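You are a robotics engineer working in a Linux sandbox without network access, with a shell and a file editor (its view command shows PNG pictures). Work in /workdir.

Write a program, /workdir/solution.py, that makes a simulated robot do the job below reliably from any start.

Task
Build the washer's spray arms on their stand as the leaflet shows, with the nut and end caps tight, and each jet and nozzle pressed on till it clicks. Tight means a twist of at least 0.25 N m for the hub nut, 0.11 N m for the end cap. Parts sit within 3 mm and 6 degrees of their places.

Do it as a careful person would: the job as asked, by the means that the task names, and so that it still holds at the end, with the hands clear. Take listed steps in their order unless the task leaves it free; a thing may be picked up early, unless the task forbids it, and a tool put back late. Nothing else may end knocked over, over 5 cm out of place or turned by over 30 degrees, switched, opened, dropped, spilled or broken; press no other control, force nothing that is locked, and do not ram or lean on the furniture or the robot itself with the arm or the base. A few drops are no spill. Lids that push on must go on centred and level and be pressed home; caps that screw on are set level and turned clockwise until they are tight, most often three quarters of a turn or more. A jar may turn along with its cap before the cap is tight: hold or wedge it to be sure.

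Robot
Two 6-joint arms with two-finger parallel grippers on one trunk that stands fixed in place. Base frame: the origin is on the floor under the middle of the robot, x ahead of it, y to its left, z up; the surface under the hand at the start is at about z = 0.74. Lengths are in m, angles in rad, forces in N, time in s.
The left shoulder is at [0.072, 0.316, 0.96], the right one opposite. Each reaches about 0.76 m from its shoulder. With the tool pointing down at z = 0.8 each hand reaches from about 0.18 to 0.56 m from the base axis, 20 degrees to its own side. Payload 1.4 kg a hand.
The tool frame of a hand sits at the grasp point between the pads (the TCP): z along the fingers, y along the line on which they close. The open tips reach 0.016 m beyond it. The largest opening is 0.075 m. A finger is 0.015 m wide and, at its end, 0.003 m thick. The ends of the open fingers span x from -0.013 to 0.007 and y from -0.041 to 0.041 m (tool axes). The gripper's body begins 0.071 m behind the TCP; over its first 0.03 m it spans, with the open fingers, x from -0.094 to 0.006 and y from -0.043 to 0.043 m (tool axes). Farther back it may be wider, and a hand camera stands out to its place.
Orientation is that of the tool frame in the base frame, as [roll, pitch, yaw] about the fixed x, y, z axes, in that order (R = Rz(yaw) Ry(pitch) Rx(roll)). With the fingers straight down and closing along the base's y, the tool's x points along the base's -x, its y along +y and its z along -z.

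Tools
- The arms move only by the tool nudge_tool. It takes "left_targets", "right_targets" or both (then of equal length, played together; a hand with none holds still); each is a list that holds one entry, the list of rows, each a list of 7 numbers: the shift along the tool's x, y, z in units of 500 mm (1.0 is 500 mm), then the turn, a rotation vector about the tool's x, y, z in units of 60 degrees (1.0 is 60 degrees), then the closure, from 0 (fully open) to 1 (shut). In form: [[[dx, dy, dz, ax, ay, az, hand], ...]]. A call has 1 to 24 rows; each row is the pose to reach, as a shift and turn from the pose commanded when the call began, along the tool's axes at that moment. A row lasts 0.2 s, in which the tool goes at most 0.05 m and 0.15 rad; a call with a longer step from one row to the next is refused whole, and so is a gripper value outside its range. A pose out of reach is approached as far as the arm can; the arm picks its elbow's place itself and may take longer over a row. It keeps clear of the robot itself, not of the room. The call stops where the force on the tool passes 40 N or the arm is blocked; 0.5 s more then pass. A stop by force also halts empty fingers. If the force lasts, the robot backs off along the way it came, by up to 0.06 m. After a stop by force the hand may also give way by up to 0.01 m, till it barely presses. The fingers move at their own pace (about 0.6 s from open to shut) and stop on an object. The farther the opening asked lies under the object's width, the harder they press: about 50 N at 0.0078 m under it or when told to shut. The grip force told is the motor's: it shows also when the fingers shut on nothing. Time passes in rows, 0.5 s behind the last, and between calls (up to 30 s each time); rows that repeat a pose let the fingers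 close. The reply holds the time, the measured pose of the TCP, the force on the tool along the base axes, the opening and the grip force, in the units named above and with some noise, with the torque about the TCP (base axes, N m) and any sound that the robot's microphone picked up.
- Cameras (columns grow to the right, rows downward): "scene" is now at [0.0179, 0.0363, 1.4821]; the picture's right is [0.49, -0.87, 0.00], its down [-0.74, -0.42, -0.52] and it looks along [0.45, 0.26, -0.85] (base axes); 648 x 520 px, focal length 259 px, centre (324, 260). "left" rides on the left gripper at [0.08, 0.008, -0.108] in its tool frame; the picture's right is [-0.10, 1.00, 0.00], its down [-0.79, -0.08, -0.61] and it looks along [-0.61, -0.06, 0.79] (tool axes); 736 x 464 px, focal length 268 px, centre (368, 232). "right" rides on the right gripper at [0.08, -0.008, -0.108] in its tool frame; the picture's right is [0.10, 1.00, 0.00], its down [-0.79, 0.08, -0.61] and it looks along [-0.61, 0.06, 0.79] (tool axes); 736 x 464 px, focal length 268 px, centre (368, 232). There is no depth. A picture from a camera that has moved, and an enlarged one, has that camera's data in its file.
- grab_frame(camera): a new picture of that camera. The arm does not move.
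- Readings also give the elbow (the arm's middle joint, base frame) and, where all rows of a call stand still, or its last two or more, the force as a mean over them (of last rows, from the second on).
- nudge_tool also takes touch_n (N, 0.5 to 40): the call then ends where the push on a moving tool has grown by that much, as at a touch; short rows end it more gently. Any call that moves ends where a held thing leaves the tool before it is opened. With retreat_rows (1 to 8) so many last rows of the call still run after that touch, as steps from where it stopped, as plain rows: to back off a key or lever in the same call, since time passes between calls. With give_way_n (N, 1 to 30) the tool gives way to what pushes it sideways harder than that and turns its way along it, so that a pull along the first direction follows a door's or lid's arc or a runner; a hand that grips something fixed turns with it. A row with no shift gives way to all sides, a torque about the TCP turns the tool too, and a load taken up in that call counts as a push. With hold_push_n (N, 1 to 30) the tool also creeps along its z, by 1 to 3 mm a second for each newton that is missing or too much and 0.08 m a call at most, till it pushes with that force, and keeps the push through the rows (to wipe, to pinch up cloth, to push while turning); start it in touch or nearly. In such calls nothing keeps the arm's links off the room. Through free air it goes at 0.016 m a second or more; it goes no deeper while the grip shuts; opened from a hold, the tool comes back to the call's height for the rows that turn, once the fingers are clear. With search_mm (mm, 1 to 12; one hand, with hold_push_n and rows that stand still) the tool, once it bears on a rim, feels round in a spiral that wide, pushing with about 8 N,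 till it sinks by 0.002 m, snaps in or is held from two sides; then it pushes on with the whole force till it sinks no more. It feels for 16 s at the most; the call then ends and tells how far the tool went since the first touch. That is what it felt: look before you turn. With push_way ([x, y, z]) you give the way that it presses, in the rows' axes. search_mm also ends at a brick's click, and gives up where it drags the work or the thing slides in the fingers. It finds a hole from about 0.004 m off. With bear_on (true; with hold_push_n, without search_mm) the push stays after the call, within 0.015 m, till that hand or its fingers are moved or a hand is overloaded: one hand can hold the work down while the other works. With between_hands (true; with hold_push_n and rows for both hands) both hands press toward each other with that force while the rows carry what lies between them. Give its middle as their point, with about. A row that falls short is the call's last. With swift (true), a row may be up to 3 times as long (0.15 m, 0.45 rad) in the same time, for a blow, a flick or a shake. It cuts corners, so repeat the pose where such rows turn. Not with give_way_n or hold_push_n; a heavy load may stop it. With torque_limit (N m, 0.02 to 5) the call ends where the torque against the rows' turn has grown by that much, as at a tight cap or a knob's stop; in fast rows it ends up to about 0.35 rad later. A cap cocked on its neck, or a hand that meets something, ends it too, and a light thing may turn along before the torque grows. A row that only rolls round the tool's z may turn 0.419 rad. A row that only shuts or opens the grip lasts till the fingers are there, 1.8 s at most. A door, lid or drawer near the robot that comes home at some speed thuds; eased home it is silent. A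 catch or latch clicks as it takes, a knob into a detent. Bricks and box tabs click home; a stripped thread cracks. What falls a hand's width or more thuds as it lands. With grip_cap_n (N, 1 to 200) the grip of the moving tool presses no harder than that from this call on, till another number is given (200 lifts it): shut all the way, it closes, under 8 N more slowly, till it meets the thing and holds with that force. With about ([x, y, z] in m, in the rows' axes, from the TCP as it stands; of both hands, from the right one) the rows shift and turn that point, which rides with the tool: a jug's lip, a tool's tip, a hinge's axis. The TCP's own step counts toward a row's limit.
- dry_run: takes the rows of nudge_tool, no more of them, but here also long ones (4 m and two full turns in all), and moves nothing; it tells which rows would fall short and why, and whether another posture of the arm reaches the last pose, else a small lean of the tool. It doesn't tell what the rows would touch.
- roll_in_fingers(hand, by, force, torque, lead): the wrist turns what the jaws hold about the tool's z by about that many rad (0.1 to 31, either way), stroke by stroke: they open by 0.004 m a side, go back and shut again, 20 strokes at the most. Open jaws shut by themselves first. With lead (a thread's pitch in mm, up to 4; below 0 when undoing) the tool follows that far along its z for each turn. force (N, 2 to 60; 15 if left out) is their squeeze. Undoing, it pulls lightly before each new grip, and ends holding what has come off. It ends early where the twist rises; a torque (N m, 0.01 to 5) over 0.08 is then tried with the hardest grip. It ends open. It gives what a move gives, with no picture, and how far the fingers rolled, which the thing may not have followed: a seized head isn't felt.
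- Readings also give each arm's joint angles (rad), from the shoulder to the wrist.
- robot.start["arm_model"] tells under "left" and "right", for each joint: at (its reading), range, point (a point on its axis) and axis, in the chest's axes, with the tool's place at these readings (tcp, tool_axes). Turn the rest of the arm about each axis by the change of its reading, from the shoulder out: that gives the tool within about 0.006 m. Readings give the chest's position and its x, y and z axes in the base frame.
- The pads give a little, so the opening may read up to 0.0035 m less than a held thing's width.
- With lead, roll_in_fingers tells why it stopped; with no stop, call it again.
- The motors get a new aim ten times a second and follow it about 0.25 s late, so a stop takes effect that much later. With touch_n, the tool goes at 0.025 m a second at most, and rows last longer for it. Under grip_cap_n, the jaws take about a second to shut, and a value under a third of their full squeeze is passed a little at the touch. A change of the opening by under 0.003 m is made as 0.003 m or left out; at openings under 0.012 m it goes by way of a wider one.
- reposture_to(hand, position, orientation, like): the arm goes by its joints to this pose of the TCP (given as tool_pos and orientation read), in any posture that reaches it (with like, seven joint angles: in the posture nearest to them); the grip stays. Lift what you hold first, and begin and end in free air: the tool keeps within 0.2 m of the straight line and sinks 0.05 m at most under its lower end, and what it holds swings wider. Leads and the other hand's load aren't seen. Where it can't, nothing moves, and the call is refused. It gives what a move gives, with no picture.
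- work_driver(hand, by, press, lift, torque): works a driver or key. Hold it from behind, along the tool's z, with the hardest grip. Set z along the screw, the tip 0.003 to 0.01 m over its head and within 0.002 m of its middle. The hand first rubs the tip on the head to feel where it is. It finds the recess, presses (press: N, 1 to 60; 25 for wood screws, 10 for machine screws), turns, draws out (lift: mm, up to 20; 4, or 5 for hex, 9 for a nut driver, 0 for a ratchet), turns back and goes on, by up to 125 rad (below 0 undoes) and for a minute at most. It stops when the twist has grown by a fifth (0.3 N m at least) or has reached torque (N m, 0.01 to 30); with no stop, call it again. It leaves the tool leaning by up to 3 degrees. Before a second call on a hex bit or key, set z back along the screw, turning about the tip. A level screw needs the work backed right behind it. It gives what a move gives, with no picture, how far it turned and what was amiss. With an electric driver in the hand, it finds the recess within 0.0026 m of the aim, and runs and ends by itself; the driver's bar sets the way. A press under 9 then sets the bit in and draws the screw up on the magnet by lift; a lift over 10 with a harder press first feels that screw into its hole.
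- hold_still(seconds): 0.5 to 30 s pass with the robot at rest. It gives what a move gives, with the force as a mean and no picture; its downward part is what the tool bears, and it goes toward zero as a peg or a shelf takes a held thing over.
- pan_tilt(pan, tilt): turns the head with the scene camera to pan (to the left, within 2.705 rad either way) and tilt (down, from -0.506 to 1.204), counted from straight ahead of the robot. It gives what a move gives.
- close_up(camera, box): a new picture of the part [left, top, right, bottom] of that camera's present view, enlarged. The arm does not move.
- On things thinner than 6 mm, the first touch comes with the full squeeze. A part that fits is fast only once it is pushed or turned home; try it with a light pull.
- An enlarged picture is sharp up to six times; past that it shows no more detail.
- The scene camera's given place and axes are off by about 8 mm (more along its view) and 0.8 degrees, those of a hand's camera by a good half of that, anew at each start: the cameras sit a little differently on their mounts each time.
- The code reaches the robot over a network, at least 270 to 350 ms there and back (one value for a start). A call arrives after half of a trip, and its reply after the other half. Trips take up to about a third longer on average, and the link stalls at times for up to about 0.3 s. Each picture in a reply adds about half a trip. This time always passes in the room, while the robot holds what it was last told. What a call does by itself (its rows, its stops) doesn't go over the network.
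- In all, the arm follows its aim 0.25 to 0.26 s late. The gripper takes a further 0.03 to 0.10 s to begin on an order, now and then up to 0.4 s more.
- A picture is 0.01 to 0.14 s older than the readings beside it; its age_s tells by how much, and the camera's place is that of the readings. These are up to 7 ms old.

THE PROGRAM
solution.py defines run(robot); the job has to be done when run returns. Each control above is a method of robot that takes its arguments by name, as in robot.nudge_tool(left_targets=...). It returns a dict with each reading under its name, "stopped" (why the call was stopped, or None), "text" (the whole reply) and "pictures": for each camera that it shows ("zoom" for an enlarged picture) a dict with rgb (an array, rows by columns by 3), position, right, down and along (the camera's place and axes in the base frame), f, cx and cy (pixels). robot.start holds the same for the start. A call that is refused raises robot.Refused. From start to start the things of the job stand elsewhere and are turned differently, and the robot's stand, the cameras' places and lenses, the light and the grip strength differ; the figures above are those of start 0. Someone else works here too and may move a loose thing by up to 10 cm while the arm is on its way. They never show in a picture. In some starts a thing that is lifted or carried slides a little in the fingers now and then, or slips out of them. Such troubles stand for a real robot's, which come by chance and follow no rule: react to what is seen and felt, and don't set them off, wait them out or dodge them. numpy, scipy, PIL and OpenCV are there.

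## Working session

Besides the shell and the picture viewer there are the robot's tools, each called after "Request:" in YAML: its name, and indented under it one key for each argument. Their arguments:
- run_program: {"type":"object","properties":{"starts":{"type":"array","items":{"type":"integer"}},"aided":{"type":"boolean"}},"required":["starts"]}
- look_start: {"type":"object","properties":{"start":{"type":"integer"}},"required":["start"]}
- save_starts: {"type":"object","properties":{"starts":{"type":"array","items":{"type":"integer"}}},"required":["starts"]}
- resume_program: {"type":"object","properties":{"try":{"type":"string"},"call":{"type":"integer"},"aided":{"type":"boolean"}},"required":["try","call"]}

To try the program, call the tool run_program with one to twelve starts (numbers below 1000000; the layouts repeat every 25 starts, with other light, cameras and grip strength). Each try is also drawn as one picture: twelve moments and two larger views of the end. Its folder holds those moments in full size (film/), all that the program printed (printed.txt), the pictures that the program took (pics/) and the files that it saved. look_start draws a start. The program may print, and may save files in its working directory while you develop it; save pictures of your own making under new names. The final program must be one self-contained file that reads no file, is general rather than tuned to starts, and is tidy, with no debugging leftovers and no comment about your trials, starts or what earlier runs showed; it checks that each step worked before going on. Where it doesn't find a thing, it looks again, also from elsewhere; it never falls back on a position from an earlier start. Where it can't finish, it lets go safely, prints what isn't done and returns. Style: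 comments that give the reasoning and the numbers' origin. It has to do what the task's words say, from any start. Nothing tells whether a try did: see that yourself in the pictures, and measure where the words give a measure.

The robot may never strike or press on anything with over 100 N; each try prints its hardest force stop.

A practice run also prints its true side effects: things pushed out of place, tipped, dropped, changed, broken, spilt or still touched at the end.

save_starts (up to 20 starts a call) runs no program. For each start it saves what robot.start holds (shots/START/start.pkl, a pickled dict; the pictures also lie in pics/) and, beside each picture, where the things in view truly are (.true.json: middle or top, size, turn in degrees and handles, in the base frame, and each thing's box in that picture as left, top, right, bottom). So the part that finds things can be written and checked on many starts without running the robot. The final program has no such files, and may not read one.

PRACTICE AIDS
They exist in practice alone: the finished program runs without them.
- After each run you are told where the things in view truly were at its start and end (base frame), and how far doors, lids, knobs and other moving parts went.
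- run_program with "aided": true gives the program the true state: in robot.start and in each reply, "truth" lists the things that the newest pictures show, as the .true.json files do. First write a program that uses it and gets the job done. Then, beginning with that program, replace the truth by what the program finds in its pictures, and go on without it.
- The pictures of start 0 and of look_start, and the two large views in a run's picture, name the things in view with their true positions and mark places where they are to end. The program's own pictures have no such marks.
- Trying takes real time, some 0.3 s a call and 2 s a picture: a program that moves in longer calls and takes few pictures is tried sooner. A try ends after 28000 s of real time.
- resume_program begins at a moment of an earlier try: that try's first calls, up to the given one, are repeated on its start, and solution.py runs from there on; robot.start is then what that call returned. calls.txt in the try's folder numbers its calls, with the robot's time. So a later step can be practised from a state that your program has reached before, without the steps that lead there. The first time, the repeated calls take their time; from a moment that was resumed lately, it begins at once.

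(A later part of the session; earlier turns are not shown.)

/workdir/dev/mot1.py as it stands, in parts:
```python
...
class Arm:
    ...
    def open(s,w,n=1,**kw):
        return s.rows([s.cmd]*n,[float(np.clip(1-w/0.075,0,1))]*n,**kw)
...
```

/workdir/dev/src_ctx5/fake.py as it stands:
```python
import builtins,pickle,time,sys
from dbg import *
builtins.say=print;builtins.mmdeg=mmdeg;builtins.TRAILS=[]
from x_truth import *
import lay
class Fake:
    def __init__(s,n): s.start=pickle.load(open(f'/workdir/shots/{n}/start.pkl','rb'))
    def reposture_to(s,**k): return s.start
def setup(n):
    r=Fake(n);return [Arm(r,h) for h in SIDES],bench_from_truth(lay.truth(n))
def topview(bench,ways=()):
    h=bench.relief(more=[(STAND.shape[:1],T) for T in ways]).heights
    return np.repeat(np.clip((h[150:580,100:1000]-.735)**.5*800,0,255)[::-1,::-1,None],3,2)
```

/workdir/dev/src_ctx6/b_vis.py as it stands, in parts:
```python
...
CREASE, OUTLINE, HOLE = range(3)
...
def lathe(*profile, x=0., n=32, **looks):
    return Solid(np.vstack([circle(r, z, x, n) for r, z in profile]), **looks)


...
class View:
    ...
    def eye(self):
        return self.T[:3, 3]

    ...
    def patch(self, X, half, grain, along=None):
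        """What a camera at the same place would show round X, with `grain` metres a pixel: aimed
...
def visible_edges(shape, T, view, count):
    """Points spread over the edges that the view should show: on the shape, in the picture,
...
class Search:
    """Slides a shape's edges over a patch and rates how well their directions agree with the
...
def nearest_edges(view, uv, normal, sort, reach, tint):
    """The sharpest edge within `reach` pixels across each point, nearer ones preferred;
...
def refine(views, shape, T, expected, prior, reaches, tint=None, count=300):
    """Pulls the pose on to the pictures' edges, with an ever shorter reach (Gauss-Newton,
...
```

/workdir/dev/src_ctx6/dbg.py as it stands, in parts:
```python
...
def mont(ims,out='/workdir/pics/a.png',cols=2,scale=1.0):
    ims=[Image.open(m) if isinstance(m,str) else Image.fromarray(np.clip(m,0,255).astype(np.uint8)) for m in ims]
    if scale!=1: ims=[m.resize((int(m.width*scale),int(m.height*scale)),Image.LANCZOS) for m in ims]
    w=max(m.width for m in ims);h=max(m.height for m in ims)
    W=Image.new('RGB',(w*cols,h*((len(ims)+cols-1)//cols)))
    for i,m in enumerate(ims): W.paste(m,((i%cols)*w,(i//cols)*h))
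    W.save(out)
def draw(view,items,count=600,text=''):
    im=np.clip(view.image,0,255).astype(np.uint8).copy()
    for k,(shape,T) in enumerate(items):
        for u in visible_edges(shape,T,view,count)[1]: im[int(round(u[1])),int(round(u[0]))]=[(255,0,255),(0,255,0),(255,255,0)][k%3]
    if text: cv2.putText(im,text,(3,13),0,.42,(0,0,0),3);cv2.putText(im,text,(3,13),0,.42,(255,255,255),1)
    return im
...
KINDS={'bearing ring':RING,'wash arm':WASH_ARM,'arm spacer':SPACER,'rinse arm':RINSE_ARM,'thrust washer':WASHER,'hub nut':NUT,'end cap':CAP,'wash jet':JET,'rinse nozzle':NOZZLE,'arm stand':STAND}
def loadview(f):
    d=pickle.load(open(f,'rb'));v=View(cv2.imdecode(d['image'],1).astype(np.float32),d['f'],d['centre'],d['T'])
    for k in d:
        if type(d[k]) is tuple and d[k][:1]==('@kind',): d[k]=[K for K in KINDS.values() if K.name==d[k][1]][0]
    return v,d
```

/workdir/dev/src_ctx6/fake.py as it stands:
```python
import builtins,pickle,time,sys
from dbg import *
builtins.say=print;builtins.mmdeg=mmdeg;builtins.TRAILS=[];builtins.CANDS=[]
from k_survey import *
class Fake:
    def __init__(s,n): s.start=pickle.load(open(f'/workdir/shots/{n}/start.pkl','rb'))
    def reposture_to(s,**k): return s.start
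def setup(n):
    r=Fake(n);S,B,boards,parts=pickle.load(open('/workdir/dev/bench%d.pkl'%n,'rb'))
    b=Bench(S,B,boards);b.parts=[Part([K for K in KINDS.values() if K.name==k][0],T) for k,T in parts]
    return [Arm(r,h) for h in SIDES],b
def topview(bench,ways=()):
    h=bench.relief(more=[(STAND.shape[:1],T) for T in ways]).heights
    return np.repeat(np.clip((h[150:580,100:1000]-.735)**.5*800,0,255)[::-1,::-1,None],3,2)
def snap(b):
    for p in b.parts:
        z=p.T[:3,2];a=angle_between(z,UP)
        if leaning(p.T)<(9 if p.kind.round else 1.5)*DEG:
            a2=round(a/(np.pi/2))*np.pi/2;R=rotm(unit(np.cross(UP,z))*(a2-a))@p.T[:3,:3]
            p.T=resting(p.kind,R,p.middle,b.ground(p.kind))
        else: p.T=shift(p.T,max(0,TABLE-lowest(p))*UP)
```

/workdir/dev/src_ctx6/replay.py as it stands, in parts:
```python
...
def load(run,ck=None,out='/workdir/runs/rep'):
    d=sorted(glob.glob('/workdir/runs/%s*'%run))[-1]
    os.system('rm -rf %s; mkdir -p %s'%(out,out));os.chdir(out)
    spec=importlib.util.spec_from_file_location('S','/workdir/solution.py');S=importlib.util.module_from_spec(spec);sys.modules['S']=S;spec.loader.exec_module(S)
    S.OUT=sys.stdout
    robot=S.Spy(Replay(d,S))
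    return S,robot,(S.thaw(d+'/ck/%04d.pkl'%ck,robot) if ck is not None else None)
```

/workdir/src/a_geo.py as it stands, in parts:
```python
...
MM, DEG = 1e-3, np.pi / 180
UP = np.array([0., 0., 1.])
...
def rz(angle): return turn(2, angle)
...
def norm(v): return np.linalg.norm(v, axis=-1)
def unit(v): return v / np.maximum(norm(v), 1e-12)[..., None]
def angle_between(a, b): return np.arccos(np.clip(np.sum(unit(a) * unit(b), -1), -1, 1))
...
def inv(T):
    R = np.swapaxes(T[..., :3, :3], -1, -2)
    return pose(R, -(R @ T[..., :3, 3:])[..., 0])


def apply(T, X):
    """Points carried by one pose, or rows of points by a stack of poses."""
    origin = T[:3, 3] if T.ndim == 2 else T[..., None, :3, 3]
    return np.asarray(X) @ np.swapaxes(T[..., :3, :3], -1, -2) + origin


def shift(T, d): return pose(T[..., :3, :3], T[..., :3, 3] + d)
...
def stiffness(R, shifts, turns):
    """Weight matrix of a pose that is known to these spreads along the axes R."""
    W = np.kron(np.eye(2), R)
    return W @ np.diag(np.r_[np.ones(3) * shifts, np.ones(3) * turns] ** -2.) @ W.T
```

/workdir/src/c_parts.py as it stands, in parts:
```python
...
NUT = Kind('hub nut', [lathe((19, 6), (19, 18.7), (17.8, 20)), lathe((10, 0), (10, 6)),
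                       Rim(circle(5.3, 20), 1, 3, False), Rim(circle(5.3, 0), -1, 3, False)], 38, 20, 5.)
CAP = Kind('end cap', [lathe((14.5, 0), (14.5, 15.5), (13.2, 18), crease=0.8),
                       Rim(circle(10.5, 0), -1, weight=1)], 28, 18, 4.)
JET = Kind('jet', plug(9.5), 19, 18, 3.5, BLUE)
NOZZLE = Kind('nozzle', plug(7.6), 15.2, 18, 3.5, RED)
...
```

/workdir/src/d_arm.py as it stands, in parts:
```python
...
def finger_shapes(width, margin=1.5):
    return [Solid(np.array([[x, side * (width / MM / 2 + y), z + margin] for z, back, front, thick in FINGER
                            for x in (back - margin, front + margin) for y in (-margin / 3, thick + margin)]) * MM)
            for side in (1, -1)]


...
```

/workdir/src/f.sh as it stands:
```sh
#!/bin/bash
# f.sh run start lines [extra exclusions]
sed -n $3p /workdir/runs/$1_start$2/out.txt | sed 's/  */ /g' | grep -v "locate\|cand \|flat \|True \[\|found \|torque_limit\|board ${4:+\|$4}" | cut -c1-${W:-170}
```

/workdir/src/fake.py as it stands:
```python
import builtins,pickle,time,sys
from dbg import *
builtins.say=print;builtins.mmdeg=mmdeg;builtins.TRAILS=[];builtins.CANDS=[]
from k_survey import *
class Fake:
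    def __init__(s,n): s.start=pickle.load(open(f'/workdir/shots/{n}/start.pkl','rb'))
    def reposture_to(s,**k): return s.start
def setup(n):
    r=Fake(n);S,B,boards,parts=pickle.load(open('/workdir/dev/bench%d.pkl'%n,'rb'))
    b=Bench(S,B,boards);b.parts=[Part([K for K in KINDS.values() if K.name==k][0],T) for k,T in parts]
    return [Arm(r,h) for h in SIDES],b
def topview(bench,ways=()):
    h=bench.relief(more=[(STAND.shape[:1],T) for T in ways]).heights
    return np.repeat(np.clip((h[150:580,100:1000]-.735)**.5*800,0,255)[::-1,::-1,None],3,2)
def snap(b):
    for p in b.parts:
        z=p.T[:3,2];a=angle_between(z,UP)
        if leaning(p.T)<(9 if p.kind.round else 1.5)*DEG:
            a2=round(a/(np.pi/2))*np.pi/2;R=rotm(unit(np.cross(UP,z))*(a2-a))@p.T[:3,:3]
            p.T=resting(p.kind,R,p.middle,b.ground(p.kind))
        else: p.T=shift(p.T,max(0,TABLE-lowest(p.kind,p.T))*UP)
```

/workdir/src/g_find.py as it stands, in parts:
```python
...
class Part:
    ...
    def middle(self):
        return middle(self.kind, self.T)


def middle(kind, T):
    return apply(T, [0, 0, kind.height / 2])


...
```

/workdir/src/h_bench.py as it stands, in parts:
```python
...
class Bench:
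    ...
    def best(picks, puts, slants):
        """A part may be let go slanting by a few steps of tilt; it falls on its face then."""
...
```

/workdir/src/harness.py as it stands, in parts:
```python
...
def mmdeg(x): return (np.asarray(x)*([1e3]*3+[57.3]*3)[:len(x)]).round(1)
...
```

```bash
cd /workdir/src; cat > t33.py <<'E'
from fake import *
from multiprocessing import Pool
V=[]
for d in sorted(glob.glob('/workdir/runs/029_start*')+glob.glob('/workdir/runs/030_start*')):
    for f in sorted(glob.glob(d+'/views/*_mounted.pkl')+glob.glob(d+'/views/*_hover.pkl')+glob.glob(d+'/views/*_grip.pkl')):
        v,x=loadview(f)
        if x['kind'] is CAP:
            if 'grip' in f: v.hiders=[(finger_shapes(x['width']),x['tool'])];V.append((v,x['pose'],'g',x['tool']))
            elif x['pose'][2,2]>.99:
                if 'carrier' in x:
                    z=(x['carrier']@x['seat'])[2,3]
                    if -0.004<x['pose'][2,3]-z<0.011: V.append((v,x['pose'],'m',z))
                else: V.append((v,x['pose'],'h',.748 if x['pose'][2,3]>.7445 else .74))
print([sum(v[2]==k for v in V) for k in 'gmh'])
def test(p):
    r,hs,rt,h,rr,za,zb=p
    shape=[lathe((r,0),(r,hs),(rt,h),crease=0.8,n=48)]+([lathe((rr,za),(rr,zb),crease=2,n=48)] if rr else [])
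    out={k:[] for k in 'gmh'}
    for v,T,k,z in V:
        P,share,H=refine([v],shape,T,T,stiffness(np.eye(3),0.01,0.1),np.array([1.5,1,.7,.5,.35])*MM,None,400)
        X,uv,n,s=visible_edges(shape,P,v,400);px=v.f*MM/norm(P[:3,3]-v.eye)
        at,sl=nearest_edges(v,uv,n,s,max(2,.5*px),None);m=np.abs(np.sum((at-uv)*n,1))/px;ok=(sl>2)&(s==OUTLINE)
        res=np.minimum(m[ok],.25).mean()
        if k=='g': o=mmdeg((inv(z)@P)[:3,3]-(inv(z)@T)[:3,3])[2]
        else:
            o=(P[2,3]-z)/MM
            if k=='m' and o>3.5:o-=6
        out[k].append((res,o))
    return p,{k:(np.mean([x[0] for x in o]).round(4),np.median([x[1] for x in o]).round(1)) for k,o in out.items()}
if __name__=='__main__':
    P=eval(sys.argv[1])
    for r in Pool(4).imap(test,P): print(*r)
E
nproc; OMP_NUM_THREADS=1 python t33.py "[(14.1,15.7,12.8,18.6,0,0,0),(14.5,15.5,13.2,18,0,0,0),(14.2,16,12.8,19,0,0,0),(14.3,16,12.8,19,0,0,0),(14.3,16.5,12.8,19,0,0,0),(14,16,12.6,19,14.4,2,15),(14,17,12.6,19,14.4,2,15),(14,16,13,19,14.4,2,15),(14,17,13,19,14.4,2,15),(14,17,12.6,19,14.3,2,15),(14,17,12.6,19,14.4,1,15),(14,17,12.6,19,14.4,2,16),(14,17,12.6,19,14.4,2,14)]"
```

```text
2
[37, 28, 18]
(14.1, 15.7, 12.8, 18.6, 0, 0, 0) {'g': (0.0673, 0.1), 'm': (0.1387, 2.8), 'h': (0.1138, 3.0)}
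(14.5, 15.5, 13.2, 18, 0, 0, 0) {'g': (0.0887, 0.1), 'm': (0.1339, -0.7), 'h': (0.1163, 1.4)}
(14.2, 16, 12.8, 19, 0, 0, 0) {'g': (0.0721, 1.5), 'm': (0.1391, 2.0), 'h': (0.1136, 1.9)}
(14.3, 16, 12.8, 19, 0, 0, 0) {'g': (0.074, 1.8), 'm': (0.1329, 1.8), 'h': (0.1125, 1.6)}
(14.3, 16.5, 12.8, 19, 0, 0, 0) {'g': (0.0742, 1.8), 'm': (0.1362, 1.5), 'h': (0.1205, 1.7)}
(14, 16, 12.6, 19, 14.4, 2, 15) {'g': (0.0974, 0.1), 'm': (0.148, 2.4), 'h': (0.1196, 3.2)}
(14, 17, 12.6, 19, 14.4, 2, 15) {'g': (0.0993, 0.0), 'm': (0.1568, 3.0), 'h': (0.1269, 2.7)}
(14, 16, 13, 19, 14.4, 2, 15) {'g': (0.0826, 1.4), 'm': (0.1421, 1.1), 'h': (0.1207, 1.4)}
(14, 17, 13, 19, 14.4, 2, 15) {'g': (0.0817, 1.4), 'm': (0.1337, 0.3), 'h': (0.1197, 1.3)}
(14, 17, 12.6, 19, 14.3, 2, 15) {'g': (0.0976, 0.1), 'm': (0.1561, 2.9), 'h': (0.1372, 2.6)}
(14, 17, 12.6, 19, 14.4, 1, 15) {'g': (0.0924, 0.0), 'm': (0.1506, 2.8), 'h': (0.1188, 2.3)}
(14, 17, 12.6, 19, 14.4, 2, 16) {'g': (0.0956, 0.0), 'm': (0.1556, 2.9), 'h': (0.1292, 2.9)}
(14, 17, 12.6, 19, 14.4, 2, 14) {'g': (0.0959, 0.1), 'm': (0.1553, 2.6), 'h': (0.1269, 2.8)}
```

```bash
cd /workdir/src; cat > t32.py <<'E'
from fake import *
ims=[]
for f in ['030_start13/views/0476','030_start8/views/0432','030_start13/views/0708','029_start3/views/0529']:
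    v,x=loadview('/workdir/runs/%s_grip.pkl'%f)
    p=v.patch(middle(CAP,x['pose']),0.02,0.00005)
    im=p.image;im=255*(np.clip(im/90,0,1))**.7
    ims.append(im)
mont(ims,cols=2)
E
python t32.py
```

```text
(no output)
```

View /workdir/pics/a.png

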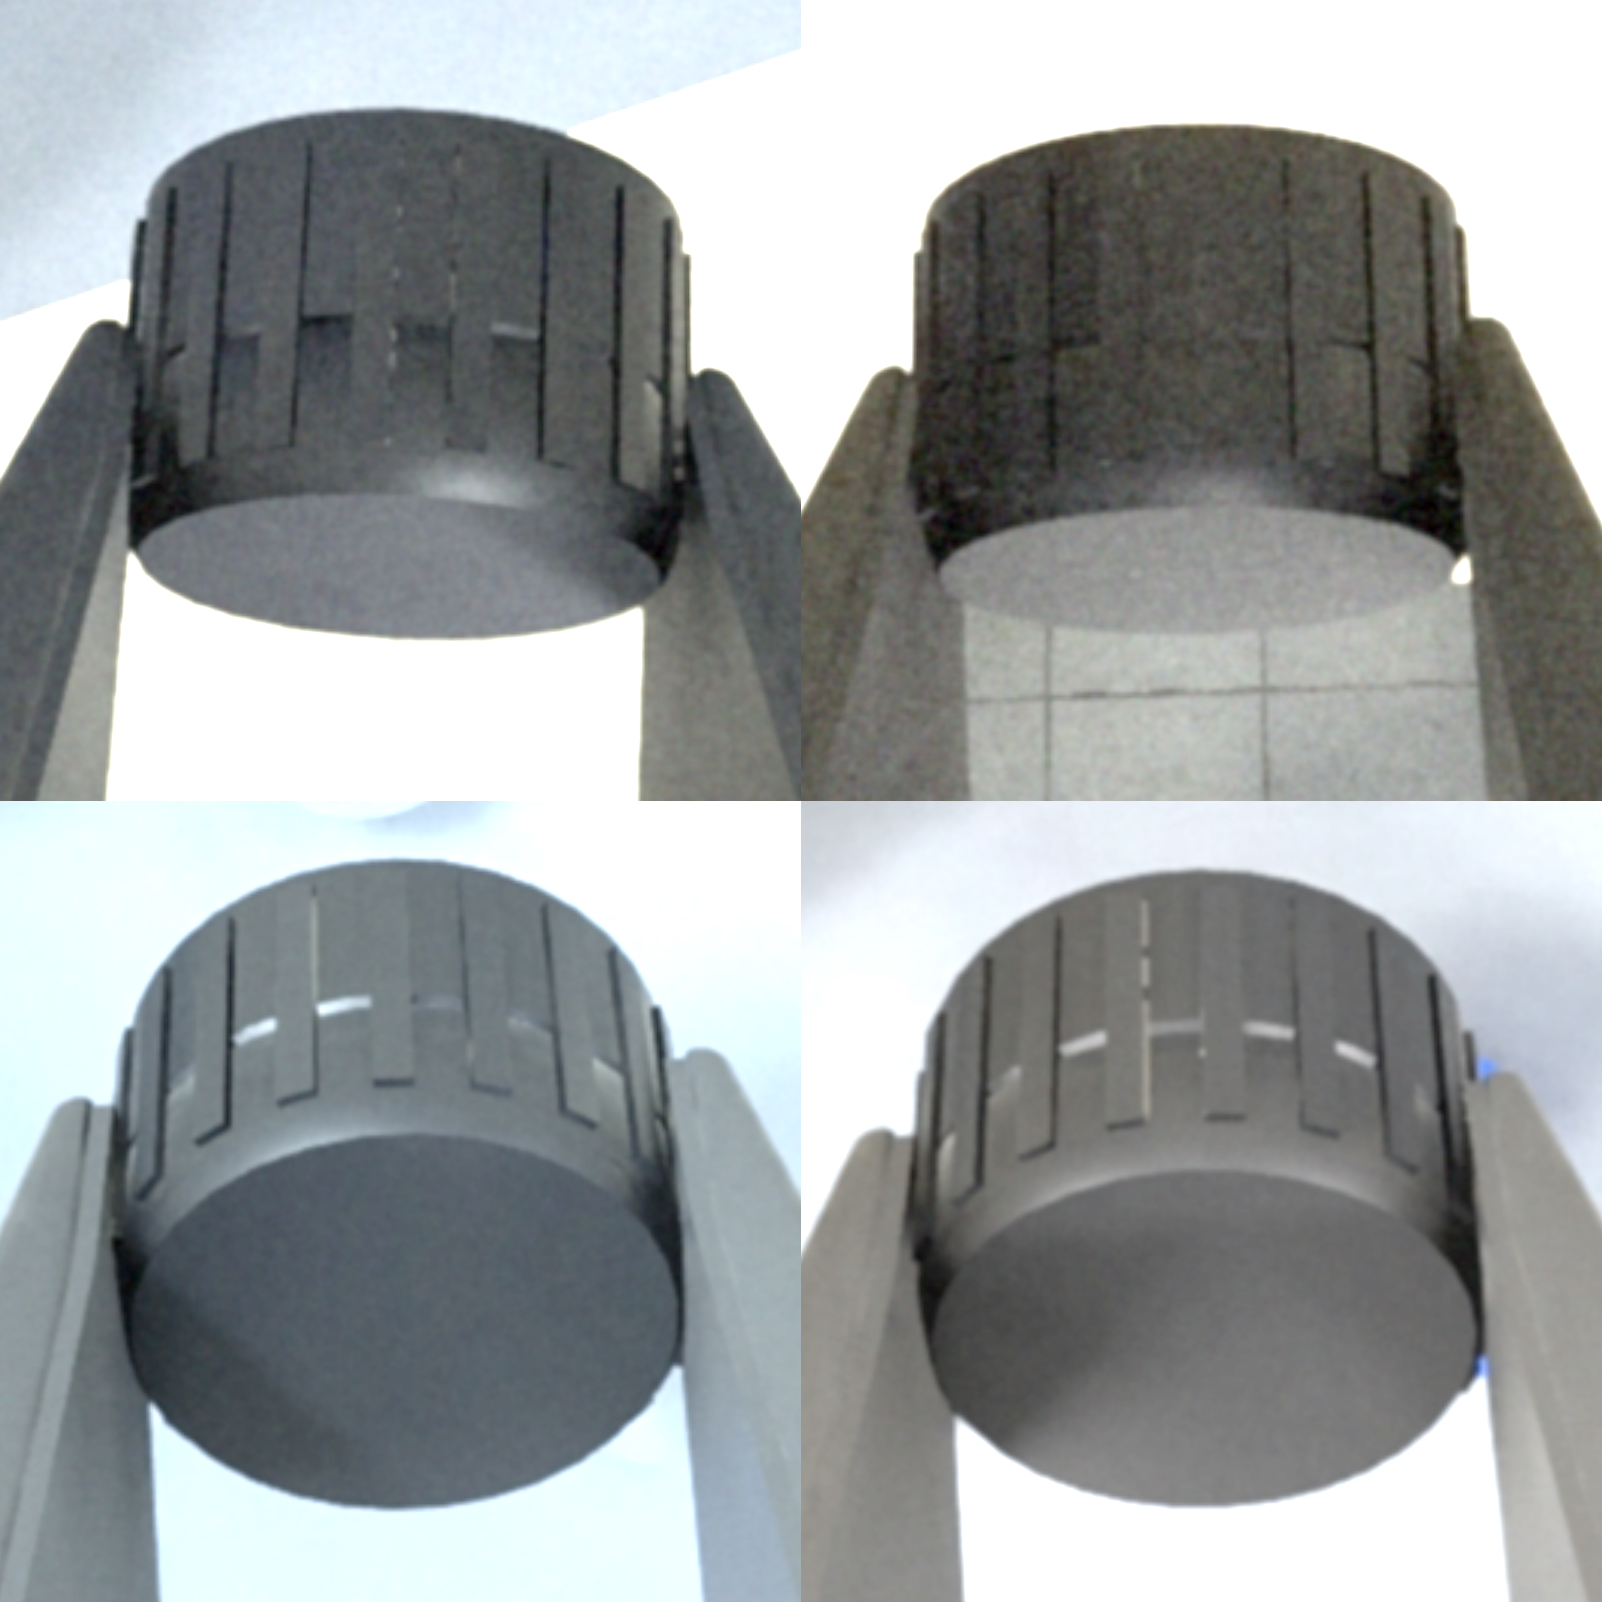

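```bash
cd /workdir/src; sed -i 's/shape=\[lathe((r,0),(r,hs),(rt,h),crease=0.8,n=48)\]/shape=[lathe((r,0),(r,11),(13.6,hs),(rt,h),crease=0.8,n=48)]/' t33.py; time OMP_NUM_THREADS=1 python t33.py "[(14,17.5,rt,19,rr,2,zb) for rt in (12.8,13,13.2) for rr in (14.2,14.35) for zb in (15,16.5)]+[(14,17.5,13,19,0,0,0)]"
```

```text
[37, 28, 18]
(14, 17.5, 12.8, 19, 14.2, 2, 15) {'g': (0.0932, 0.8), 'm': (0.1457, 2.8), 'h': (0.1384, 2.8)}
(14, 17.5, 12.8, 19, 14.2, 2, 16.5) {'g': (0.0972, 0.7), 'm': (0.147, 2.4), 'h': (0.1396, 2.7)}
(14, 17.5, 12.8, 19, 14.35, 2, 15) {'g': (0.0947, 0.7), 'm': (0.1397, 1.9), 'h': (0.1238, 2.4)}
(14, 17.5, 12.8, 19, 14.35, 2, 16.5) {'g': (0.0976, 0.7), 'm': (0.142, 1.9), 'h': (0.1286, 2.7)}
(14, 17.5, 13, 19, 14.2, 2, 15) {'g': (0.087, 1.4), 'm': (0.1501, 2.4), 'h': (0.1255, 2.0)}
(14, 17.5, 13, 19, 14.2, 2, 16.5) {'g': (0.0864, 1.4), 'm': (0.1514, 2.0), 'h': (0.1262, 1.5)}
(14, 17.5, 13, 19, 14.35, 2, 15) {'g': (0.0833, 1.4), 'm': (0.1436, 1.4), 'h': (0.1245, 1.4)}
(14, 17.5, 13, 19, 14.35, 2, 16.5) {'g': (0.0871, 1.4), 'm': (0.1423, 0.8), 'h': (0.1278, 1.3)}
(14, 17.5, 13.2, 19, 14.2, 2, 15) {'g': (0.0833, 1.6), 'm': (0.1535, 1.5), 'h': (0.127, 1.5)}
(14, 17.5, 13.2, 19, 14.2, 2, 16.5) {'g': (0.0848, 1.6), 'm': (0.1513, 1.3), 'h': (0.1243, 0.9)}
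(14, 17.5, 13.2, 19, 14.35, 2, 15) {'g': (0.0809, 1.6), 'm': (0.1496, 0.6), 'h': (0.1233, 1.2)}
(14, 17.5, 13.2, 19, 14.35, 2, 16.5) {'g': (0.0814, 1.6), 'm': (0.1471, 0.0), 'h': (0.1249, 0.6)}
(14, 17.5, 13, 19, 0, 0, 0) {'g': (0.0647, 1.4), 'm': (0.1388, 1.5), 'h': (0.0977, 1.5)}
real	0m12.349s
user	0m19.927s
sys	0m0.326s
```

```bash
cd /workdir/src; cat > t34.py <<'E'
from fake import *
import collections,os
NAME={K.name:n for n,K in KINDS.items()}
HALF={'stand':.0615,'wash arm':.015,'rinse arm':.011}
res=collections.defaultdict(list)
for d in sorted(sum([glob.glob('/workdir/runs/%s_start*'%r) for r in sys.argv[1].split(',')],[])):
    if not os.path.exists(d+'/log.pkl'): continue
    L={n:r for n,_,_,r in pickle.load(open(d+'/log.pkl','rb'))}
    for f in sorted(glob.glob(d+'/views/*_seat1.pkl')):
        n=int(f[-14:-10]);x=pickle.load(open(f,'rb'))
        if not x['held']: continue
        kind=[K for K in KINDS.values() if K.name==x['held'][1]][0]
        tr=(L[n-1].get('truth') or [])+(L[n].get('truth') or [])
        car='wash arm' if kind in(CAP,JET) else 'rinse arm' if kind is NOZZLE else 'stand'
        H=x['tool']@x['grip'];hm=apply(H,[0,0,{'wash arm':.015,'rinse arm':.011,'end cap':.0095,'bearing ring':.0045}.get(kind.name,kind.height/2)]);cm=apply(x['pose'],[0,0,HALF[car]])
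        tip=(x['pose']@x['seat'])[:3,3]
        if norm((hm-tip)[:2])>0.006 or hm[2]-tip[2]>{'end cap':.033,'jet':.031,'nozzle':.031}.get(kind.name,1): continue
        a=[t for t in tr if t['name']==NAME[kind.name] and norm(np.array(t['centre'])-hm)<.015];b=[t for t in tr if t['name']==NAME[car]]
        if not a or not b: continue
        ts=np.array(b[0]['centre']);yaw=b[0]['yaw']*DEG
        ax=rz(yaw)[:,0]*np.sign(rz(yaw)[:,0]@x['pose'][:3,0])
        # carrier yaw is only known to a degree: keep believed yaw
        e=(hm-cm)-(np.array(a[0]['centre'])-ts)
        ray=unit(hm-x['T'][:3,3]);side=x['tool'][:3,1];up=np.cross(ray,side)
        res[(kind.name,d[-12:].split('/')[-1].split('_')[0][-3:] if kind is CAP else '')].append([e@ray,e@side,e@up,e[2],norm(e[:2])])
        if len(sys.argv)>2 and kind.name==sys.argv[2]: print(d[14:],n,mmdeg(np.array([e@ray,e@side,e@up])),'tilt',round(angle_between(x['tool'][:3,2],-UP)/DEG))
for k,v in sorted(res.items()):
    v=np.array(v)*1e3;print(k,len(v),'mean ray,side,up,z,lat',v.mean(0).round(1),'sd',v.std(0).round(1))
E
python t34.py 028,029,030 "end cap"
```

```text
029_start1 428 [-1.3 -1.2 -0.2] tilt 8
029_start1 526 [-0.5 -0.3  0.3] tilt 3
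029_start13 544 [-1.  -0.2 -0.7] tilt 25
029_start13 664 [-0.5 -0.4  1. ] tilt 9
029_start3 392 [-0.1  0.4  0.6] tilt 2
029_start3 538 [-0.6 -1.1 -0.2] tilt 15
030_start0 534 [ 1.5 -1.   1.1] tilt 11
030_start0 656 [1.3 0.5 1.4] tilt 3
030_start13 484 [-2.2 -0.4  1. ] tilt 40
030_start13 499 [-3.2 -1.3  1. ] tilt 41
030_start13 513 [-2.7 -0.7  1.2] tilt 41
030_start13 557 [-4.3 -0.1  1.5] tilt 13
030_start13 576 [-5.2  0.2  0.7] tilt 15
030_start13 591 [-6.1 -0.2  1.2] tilt 16
030_start13 632 [ 0.5  0.2 -0.1] tilt 7
030_start13 749 [ 0.4 -2.   0.7] tilt 6
030_start8 438 [-5.1 -1.1  1.1] tilt 40
030_start8 452 [-5.1 -0.3  1.6] tilt 41
030_start8 464 [-4.8 -0.6  1. ] tilt 41
030_start8 597 [ 1.9 -0.1  1.2] tilt 9
('bearing ring', '') 10 mean ray,side,up,z,lat [0.2 0.1 0.6 0.4 1.2] sd [1.6 0.3 0.9 0.6 1.4]
('end cap', '029') 6 mean ray,side,up,z,lat [-0.6 -0.5  0.2  0.5  0.9] sd [0.4 0.6 0.6 0.4 0.4]
('end cap', '030') 14 mean ray,side,up,z,lat [-2.3 -0.5  1.   2.   2.2] sd [2.8 0.7 0.4 2.1 1.5]
('hub nut', '') 12 mean ray,side,up,z,lat [-2.5  0.1  1.3  2.8  1. ] sd [1.  0.5 1.  1.2 0.4]
('jet', '') 20 mean ray,side,up,z,lat [ 0.6 -0.2  0.  -0.3  1. ] sd [1.4 0.7 0.6 1.3 0.6]
('nozzle', '') 16 mean ray,side,up,z,lat [ 1.3 -0.1  0.2 -0.6  1.5] sd [1.1 0.8 0.6 0.8 0.8]
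('rinse arm', '') 8 mean ray,side,up,z,lat [-0.3 -0.1 -0.5 -0.1  1.2] sd [1.2 0.5 0.4 0.8 0.3]
('spacer', '') 8 mean ray,side,up,z,lat [ 1.   0.   0.3 -0.4  1.1] sd [0.5 0.5 0.6 0.7 0.4]
('thrust washer', '') 8 mean ray,side,up,z,lat [-0.8  0.   0.3  0.9  1. ] sd [1.2 0.4 0.4 0.8 0.5]
('wash arm', '') 10 mean ray,side,up,z,lat [-0.5  0.4  0.2  0.5  0.8] sd [0.6 0.5 0.8 0.9 0.3]
```

```bash
cd /workdir/src; cat > t35.py <<'E'
from fake import *
import collections,os
from multiprocessing import Pool
NAME={K.name:n for n,K in KINDS.items()}
HALF={'stand':.0615,'wash arm':.015,'rinse arm':.011}
kind=KINDS[sys.argv[1]];S=[];Hv=[]
for d in sorted(sum([glob.glob('/workdir/runs/%s_start*'%r) for r in ('028','029','030')],[])):
    if not os.path.exists(d+'/log.pkl'): continue
    L={n:r for n,_,_,r in pickle.load(open(d+'/log.pkl','rb'))}
    G=sorted(glob.glob(d+'/views/*_grip.pkl'))
    for f in sorted(glob.glob(d+'/views/*_seat1.pkl')):
        n=int(f[-14:-10]);x=pickle.load(open(f,'rb'))
        if not x['held'] or x['held'][1]!=kind.name: continue
        tr=(L[n-1].get('truth') or [])+(L[n].get('truth') or [])
        car='wash arm' if kind in(CAP,JET) else 'rinse arm' if kind is NOZZLE else 'stand'
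        H=x['tool']@x['grip'];hm=middle(kind,H);cm=apply(x['pose'],[0,0,HALF[car]]);tip=(x['pose']@x['seat'])[:3,3]
        g=[k for k in G if 0<n-int(k[-13:-9])<16]
        if norm((hm-tip)[:2])>0.006 or not g or 0<int(([k for k in G if int(k[-13:-9])>n]+['9999_grip.pkl'])[0][-13:-9])-n<3: continue
        a=[t for t in tr if t['name']==NAME[kind.name] and norm(np.array(t['centre'])-hm)<.015];b=[t for t in tr if t['name']==NAME[car]]
        if not a or not b: continue
        v,y=loadview(g[-1]);v.hiders=[(finger_shapes(y['width']),y['tool'])]
        S.append((v,y,x['tool'],x['T'][:3,3],cm+np.array(a[0]['centre'])-np.array(b[0]['centre'])))
    for f in sorted(glob.glob(d+'/views/*_hover.pkl')):
        v,y=loadview(f)
        if y['kind'] is kind and abs(y['pose'][2,2])>.99:
            n=int(f[-14:-10]);a=[t for t in L[n].get('truth') or [] if t['name']==NAME[kind.name] and norm(np.array(t['centre'])-middle(kind,y['pose']))<.015]
            if a: Hv.append((v,y['pose'],a[0]['centre'][2]))
print(len(S),len(Hv))
def test(src):
    shape,half=eval(src);E=[];sh=[]
    for v,y,tool,eye,true in S:
        T=y['tool'];prior=stiffness(T[:3,:3],[0.004,0.002,0.004],[0.03,0.1,0.03])
        for dd in(-.002,.002):
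            ex=shift(y['pose'],tool[:3,:3].T@(true-apply(tool@inv(T)@y['pose'],[0,0,half*MM]))@T[:3,:3].T+dd*T[:3,2])
            grain=np.clip(kind.radius/28,0.3*MM,MM);st=Search(v.patch(middle(kind,ex),kind.radius+.022,grain),kind.tint).best(shape,ex,.008)[1]
            P,share,H=refine([v],shape,st,ex,prior,np.array([2,1.3,.8,.5,.35])*MM,kind.tint,2*kind.edge_count)
            hm=apply(tool@inv(T)@P,[0,0,half*MM]);e=hm-true;ray=unit(hm-eye);side=tool[:3,1]
            E.append([e@ray,e@side,e@np.cross(ray,side),e[2],norm(e[:2])]);sh.append(share)
    dz=[apply(refine([v],shape,T,T,stiffness(np.eye(3),0.01,0.05),np.array([2,1.5,1,.7,.5])*MM,kind.tint,300)[0],[0,0,half*MM])[2]-z for v,T,z in Hv]
    E=np.array(E)*1e3
    return src,'\n   share',np.mean(sh).round(3),'mean ray,side,up,z,lat',E.mean(0).round(1),'sd',E.std(0).round(1),'hover dz',(np.median(dz)*1e3).round(1)
if __name__=='__main__':
    for r in Pool(2).imap(test,sys.argv[2:]): print(*r)
E
OMP_NUM_THREADS=1 python t35.py "end cap" "[lathe((14.1,0),(14.1,15.7),(12.8,18.6),crease=.8)],9.5" "[lathe((14,0),(14,11),(13.6,17.5),(13,19),crease=.8)],9.5" "[lathe((14,0),(14,15),(12.9,19),crease=.8)],9.5" "[lathe((14.1,0),(14.1,16),(12.9,19),crease=.8)],9.5" "[lathe((14,0),(14.3,2),(14.3,15),(13,19),crease=.8)],9.5" "[lathe((14,0),(14.2,2),(14.2,16),(13,19),crease=.8)],9.5" "[lathe((14,0),(14,16),(13,19),crease=.8)],9.5"; OMP_NUM_THREADS=1 python t35.py "hub nut" "NUT.shape,10"
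```

```text
20 15
[lathe((14.1,0),(14.1,15.7),(12.8,18.6),crease=.8)],9.5 
   share 0.82 mean ray,side,up,z,lat [-1.1 -0.4  0.6  1.3  1.1] sd [2.  0.7 0.6 1.8 0.5] hover dz 3.6
[lathe((14,0),(14,11),(13.6,17.5),(13,19),crease=.8)],9.5 
   share 0.837 mean ray,side,up,z,lat [ 0.2 -0.5  0.3  0.4  1.3] sd [2.4 0.7 0.6 2.2 0.6] hover dz 2.0
[lathe((14,0),(14,15),(12.9,19),crease=.8)],9.5 
   share 0.828 mean ray,side,up,z,lat [ 0.1 -0.5  0.4  0.5  1.4] sd [2.4 0.7 0.6 2.2 0.6] hover dz 2.7
[lathe((14.1,0),(14.1,16),(12.9,19),crease=.8)],9.5 
   share 0.82 mean ray,side,up,z,lat [ 0.5 -0.5  0.4  0.2  1.5] sd [2.5 0.7 0.6 2.2 0.7] hover dz 2.3
[lathe((14,0),(14.3,2),(14.3,15),(13,19),crease=.8)],9.5 
   share 0.866 mean ray,side,up,z,lat [ 0.5 -0.5  0.4  0.1  1.4] sd [2.2 0.7 0.6 2.  0.6] hover dz 1.9
[lathe((14,0),(14.2,2),(14.2,16),(13,19),crease=.8)],9.5 
   share 0.863 mean ray,side,up,z,lat [ 0.2 -0.5  0.3  0.4  1.4] sd [2.3 0.7 0.6 2.1 0.6] hover dz 1.8
[lathe((14,0),(14,16),(13,19),crease=.8)],9.5 
   share 0.852 mean ray,side,up,z,lat [ 0.3 -0.5  0.4  0.3  1.4] sd [2.3 0.7 0.6 2.1 0.6] hover dz 1.8
8 7
NUT.shape,10 
   share 0.912 mean ray,side,up,z,lat [-2.3 -0.1  1.3  2.6  0.9] sd [1.1 0.5 0.9 1.3 0.3] hover dz 0.1
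```

```bash
cd /workdir/src; cat > t32.py <<'E'
from fake import *
ims=[]
for d in ['029_start1','029_start3','030_start13','030_start8','030_start0']:
    k=0
    for f in sorted(glob.glob('/workdir/runs/%s/views/*_grip.pkl'%d)+glob.glob('/workdir/runs/%s/views/*_inspect.pkl'%d)):
        v,x=loadview(f)
        if x['kind'] is NUT and k<2:
            k+=1
            p=v.patch(middle(NUT,x['pose']),0.028,0.00014)
            ims.append(draw(p,[(NUT.shape,x['pose'])],count=300,text=d+' '+f[-13:-9]))
print(len(ims))
mont(ims[:12],cols=4)
E
python t32.py
```

```text
10
```

View /workdir/pics/a.png

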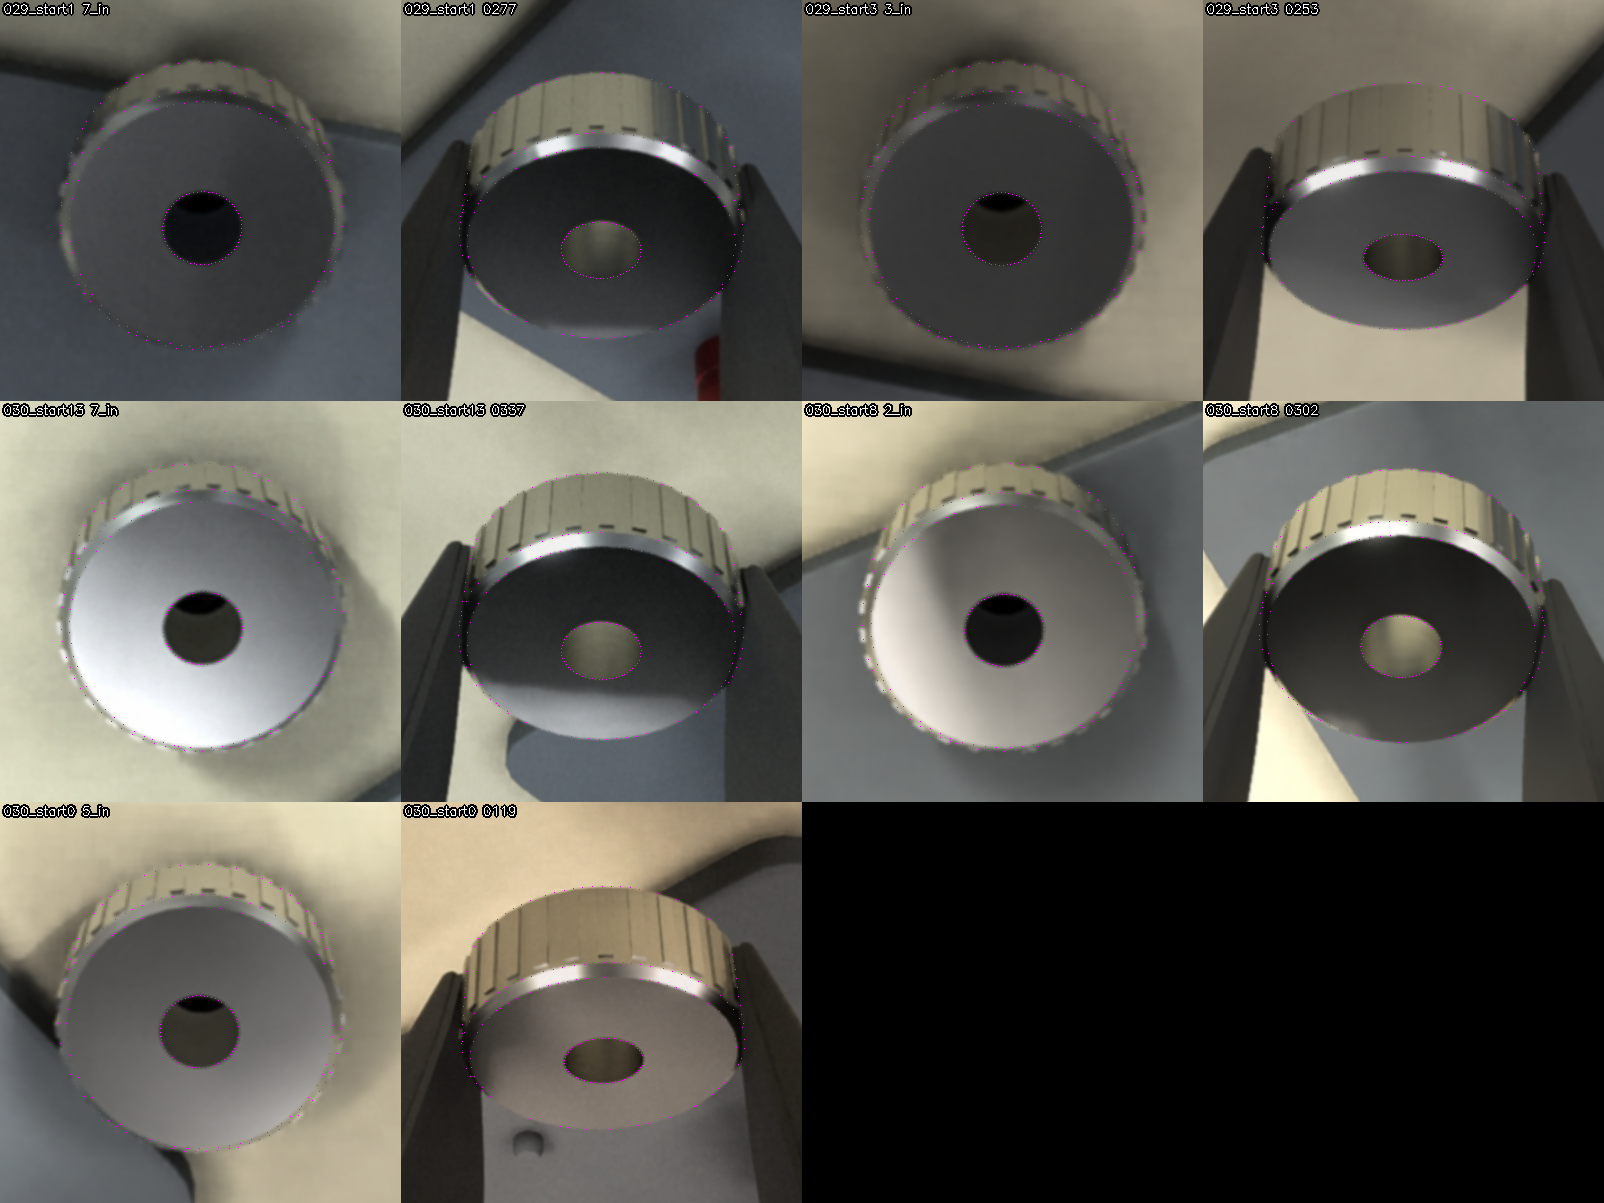

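```bash
cd /workdir/src; cat > t36.py <<'E'
from t35 import *
shape=[lathe((14,0),(14.25,2),(14.25,15.5),(13,19),crease=.8)];half=9.5
for v,y,tool,eye,true in S:
    T=y['tool'];prior=stiffness(T[:3,:3],[0.004,0.002,0.004],[0.03,0.1,0.03]);o=[]
    for dd in(-.002,.002):
        ex=shift(y['pose'],tool[:3,:3].T@(true-apply(tool@inv(T)@y['pose'],[0,0,half*MM]))@T[:3,:3].T+dd*T[:3,2])
        grain=np.clip(kind.radius/28,0.3*MM,MM);st=Search(v.patch(middle(kind,ex),kind.radius+.022,grain),kind.tint).best(shape,ex,.008)[1]
        P,share,H=refine([v],shape,st,ex,prior,np.array([2,1.3,.8,.5,.35])*MM,kind.tint,2*kind.edge_count)
        hm=apply(tool@inv(T)@P,[0,0,half*MM]);e=hm-true;ray=unit(hm-eye);side=tool[:3,1]
        o+=[mmdeg(np.array([e@ray,e@side,e@np.cross(ray,side)])),round(share,2),mmdeg(apply(inv(T)@P,[0,0,half*MM]))]
    print(*o)
E
OMP_NUM_THREADS=1 python t36.py "end cap"; W=150 ./f.sh 030 8 "$(grep -n 'grip end cap' ../runs/030_start8/out.txt | head -1 | cut -d: -f1),+32" settle
```

```text
20 15
[ 0.1 -1.2 -0.4] 0.9 [ 0.3  0.1 14.5] [ 0.1 -1.2 -0.4] 0.9 [ 0.3  0.1 14.5]
[ 1.1 -0.3  0. ] 0.9 [-0.5  0.2 14.5] [ 1.1 -0.3  0. ] 0.91 [-0.5  0.2 14.6]
[ 0.4 -0.1 -1. ] 0.94 [-0.  -0.1 10.7] [ 0.4 -0.1 -1. ] 0.95 [-0.  -0.1 10.7]
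[ 1.  -0.5  0.7] 0.93 [-0.3 -2.  16.3] [ 1.  -0.5  0.7] 0.93 [-0.3 -2.  16.4]
[1.4 0.3 0.4] 0.88 [-2.5 -0.3 15.8] [1.4 0.3 0.4] 0.87 [-2.5 -0.3 15.9]
[ 0.7 -1.2 -0.4] 0.93 [-0.8 -0.2 14.6] [ 0.7 -1.2 -0.4] 0.93 [-0.8 -0.2 14.6]
[ 1.7 -1.   0.5] 0.95 [ 1.2 -0.6 13.1] [ 1.7 -1.   0.5] 0.95 [ 1.2 -0.6 13.1]
[1.2 0.5 0.9] 0.63 [-0.4 -0.9 14.1] [1.2 0.8 1.1] 0.91 [-0.7 -0.6 13.9]
[2.4 0.3 0.3] 0.94 [ 2.8 -0.  13.7] [2.4 0.3 0.3] 0.94 [ 2.8 -0.  13.7]
[ 1.3 -0.7  0.3] 0.94 [ 2.7  0.  13.6] [ 1.3 -0.7  0.3] 0.94 [ 2.7  0.  13.6]
[ 1.5 -0.2  0.5] 0.95 [ 2.7 -0.  13.7] [ 1.5 -0.2  0.5] 0.95 [ 2.7 -0.  13.7]
[-6.  -0.3  1.2] 0.68 [ 1.7 -0.7 10.8] [ 1.3 -0.2  1.9] 0.49 [-2.7 -0.5 16.6]
[-6.8  0.2  0.4] 0.7 [ 2.4 -0.6  9.9] [1.7 0.5 1.4] 0.48 [-2.9 -0.3 16.6]
[-7.3 -0.3  0.8] 0.67 [ 2.3 -0.6  9.9] [-1.   0.3  1.9] 0.5 [-1.9 -0.  14.7]
[ 0.9  0.  -0.7] 0.88 [-2.4  0.3 14.1] [ 0.9  0.  -0.7] 0.88 [-2.4  0.3 14.1]
[ 0.3 -1.7  0.3] 0.93 [ 0.8  0.3 14.1] [ 0.4 -1.7  0.3] 0.94 [ 0.8  0.3 14.1]
[ 0.6 -1.8  0.4] 0.95 [ 1.6 -0.2 16. ] [ 0.6 -1.8  0.4] 0.93 [ 1.6 -0.2 16. ]
[ 0.7 -1.1  0.9] 0.93 [ 1.8 -0.3 15.7] [ 0.8 -1.1  0.9] 0.93 [ 1.8 -0.3 15.7]
[ 0.9 -1.4  0.4] 0.92 [ 1.7 -0.3 15.6] [ 0.9 -1.4  0.4] 0.93 [ 1.7 -0.3 15.6]
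[ 2.7 -0.1  0.6] 0.88 [-0.3 -0.4 12.3] [ 2.7 -0.1  0.6] 0.89 [-0.3 -0.4 12.3]
 grip end cap 0.85 0.79 change [ 2.3 0.4 -2. -0.3 -0.1 0.1] middle [ 4.7 0.3 11.4] sd [0.2 0.2 0.1 0.1 0.2 1.5] width 0.0267
 guide [0.71, 0.71, 0.71] [0.39, 0.91] [-3.3 -2. 1.4 -0.1 0.3 -0.7] sd [0.2 0.5 0.6 0.2 0.2 0.1]
 grip end cap 0.81 0.78 change [-0.2 0.2 -0.1 -0.1 -0. 0. ] middle [ 4.4 0.6 11.3] sd [0.1 0.3 0.1 0.1 0.2 1.5] width 0.0267
 guide [0.72, 0.68, 0.64] [0.83] [-0.7 0.2 0.7 -0. 0. -0.2] sd [0.2 0.3 0.4 0.1 0.1 0.1]
 dip 16.4 -> [ 0.9 -1.2 11. ] [-4.1, 10.2, 3.1]
 dip 11.0 -> [ 1.5 -2.7 10.3] [-4.2, 9.4, 4.4]
 entered [ 1.5 -2.7 10.3] [-4.2, 9.4, 4.4] 0.0267
 NOT ON 0
 guide [0.76, 0.74, 0.73] [0.9] [ 1.1 -0.9 3.2 -0.1 0.1 0.2] sd [0.3 0.5 0.6 0.2 0.2 0.1]
 grip end cap 0.82 0.77 change [ 0.3 -0. -0.4 0.2 0.3 -0.1] middle [ 4.7 0.5 10.9] sd [0.1 0.3 0.1 0.1 0.2 1.5] width 0.0267
 dip 10.1 -> [ 0.2 -1.2 2.4] [-2.3, 4.8, 1.5]
 guide [0.62, 0.62, 0.58] [0.85] [-0.3 1.3 -1.8 0.1 0.3 0.1] sd [0.3 0.5 0.5 0.2 0.1 0.1]
 dip 20.0 -> [ 0.1 -1.4 11.4] [-3.8, 6.0, 3.0]
 dip 11.4 -> [ 0.1 -1.8 10.3] [-6.0, 10.8, 6.2]
 entered [ 0.1 -1.8 10.3] [-6.0, 10.8, 6.2] 0.0267
 NOT ON 1
 guide [0.73, 0.72, 0.68] [0.44, 0.9] [ 1.6 -1.1 3.5 -0. 0.2 0.4] sd [0.3 0.5 0.5 0.2 0.2 0.1]
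 grip end cap 0.81 0.8 change [-0.2 -0.1 -0.1 0. 0.3 -0.1] middle [ 4.5 0.5 10.9] sd [0.1 0.3 0.1 0.1 0.2 1.5] width 0.0267
 guide [0.69, 0.68, 0.66] [0.86] [-0.1 0.5 -2. 0. 0.1 -0. ] sd [0.3 0.4 0.5 0.1 0.1 0.1]
 dip 21.5 -> [-0.1 0.3 12.1] [-3.0, 5.2, 3.7]
 dip 12.1 -> [-0. 0.1 10.8] [-4.2, 8.8, 5.1]
```

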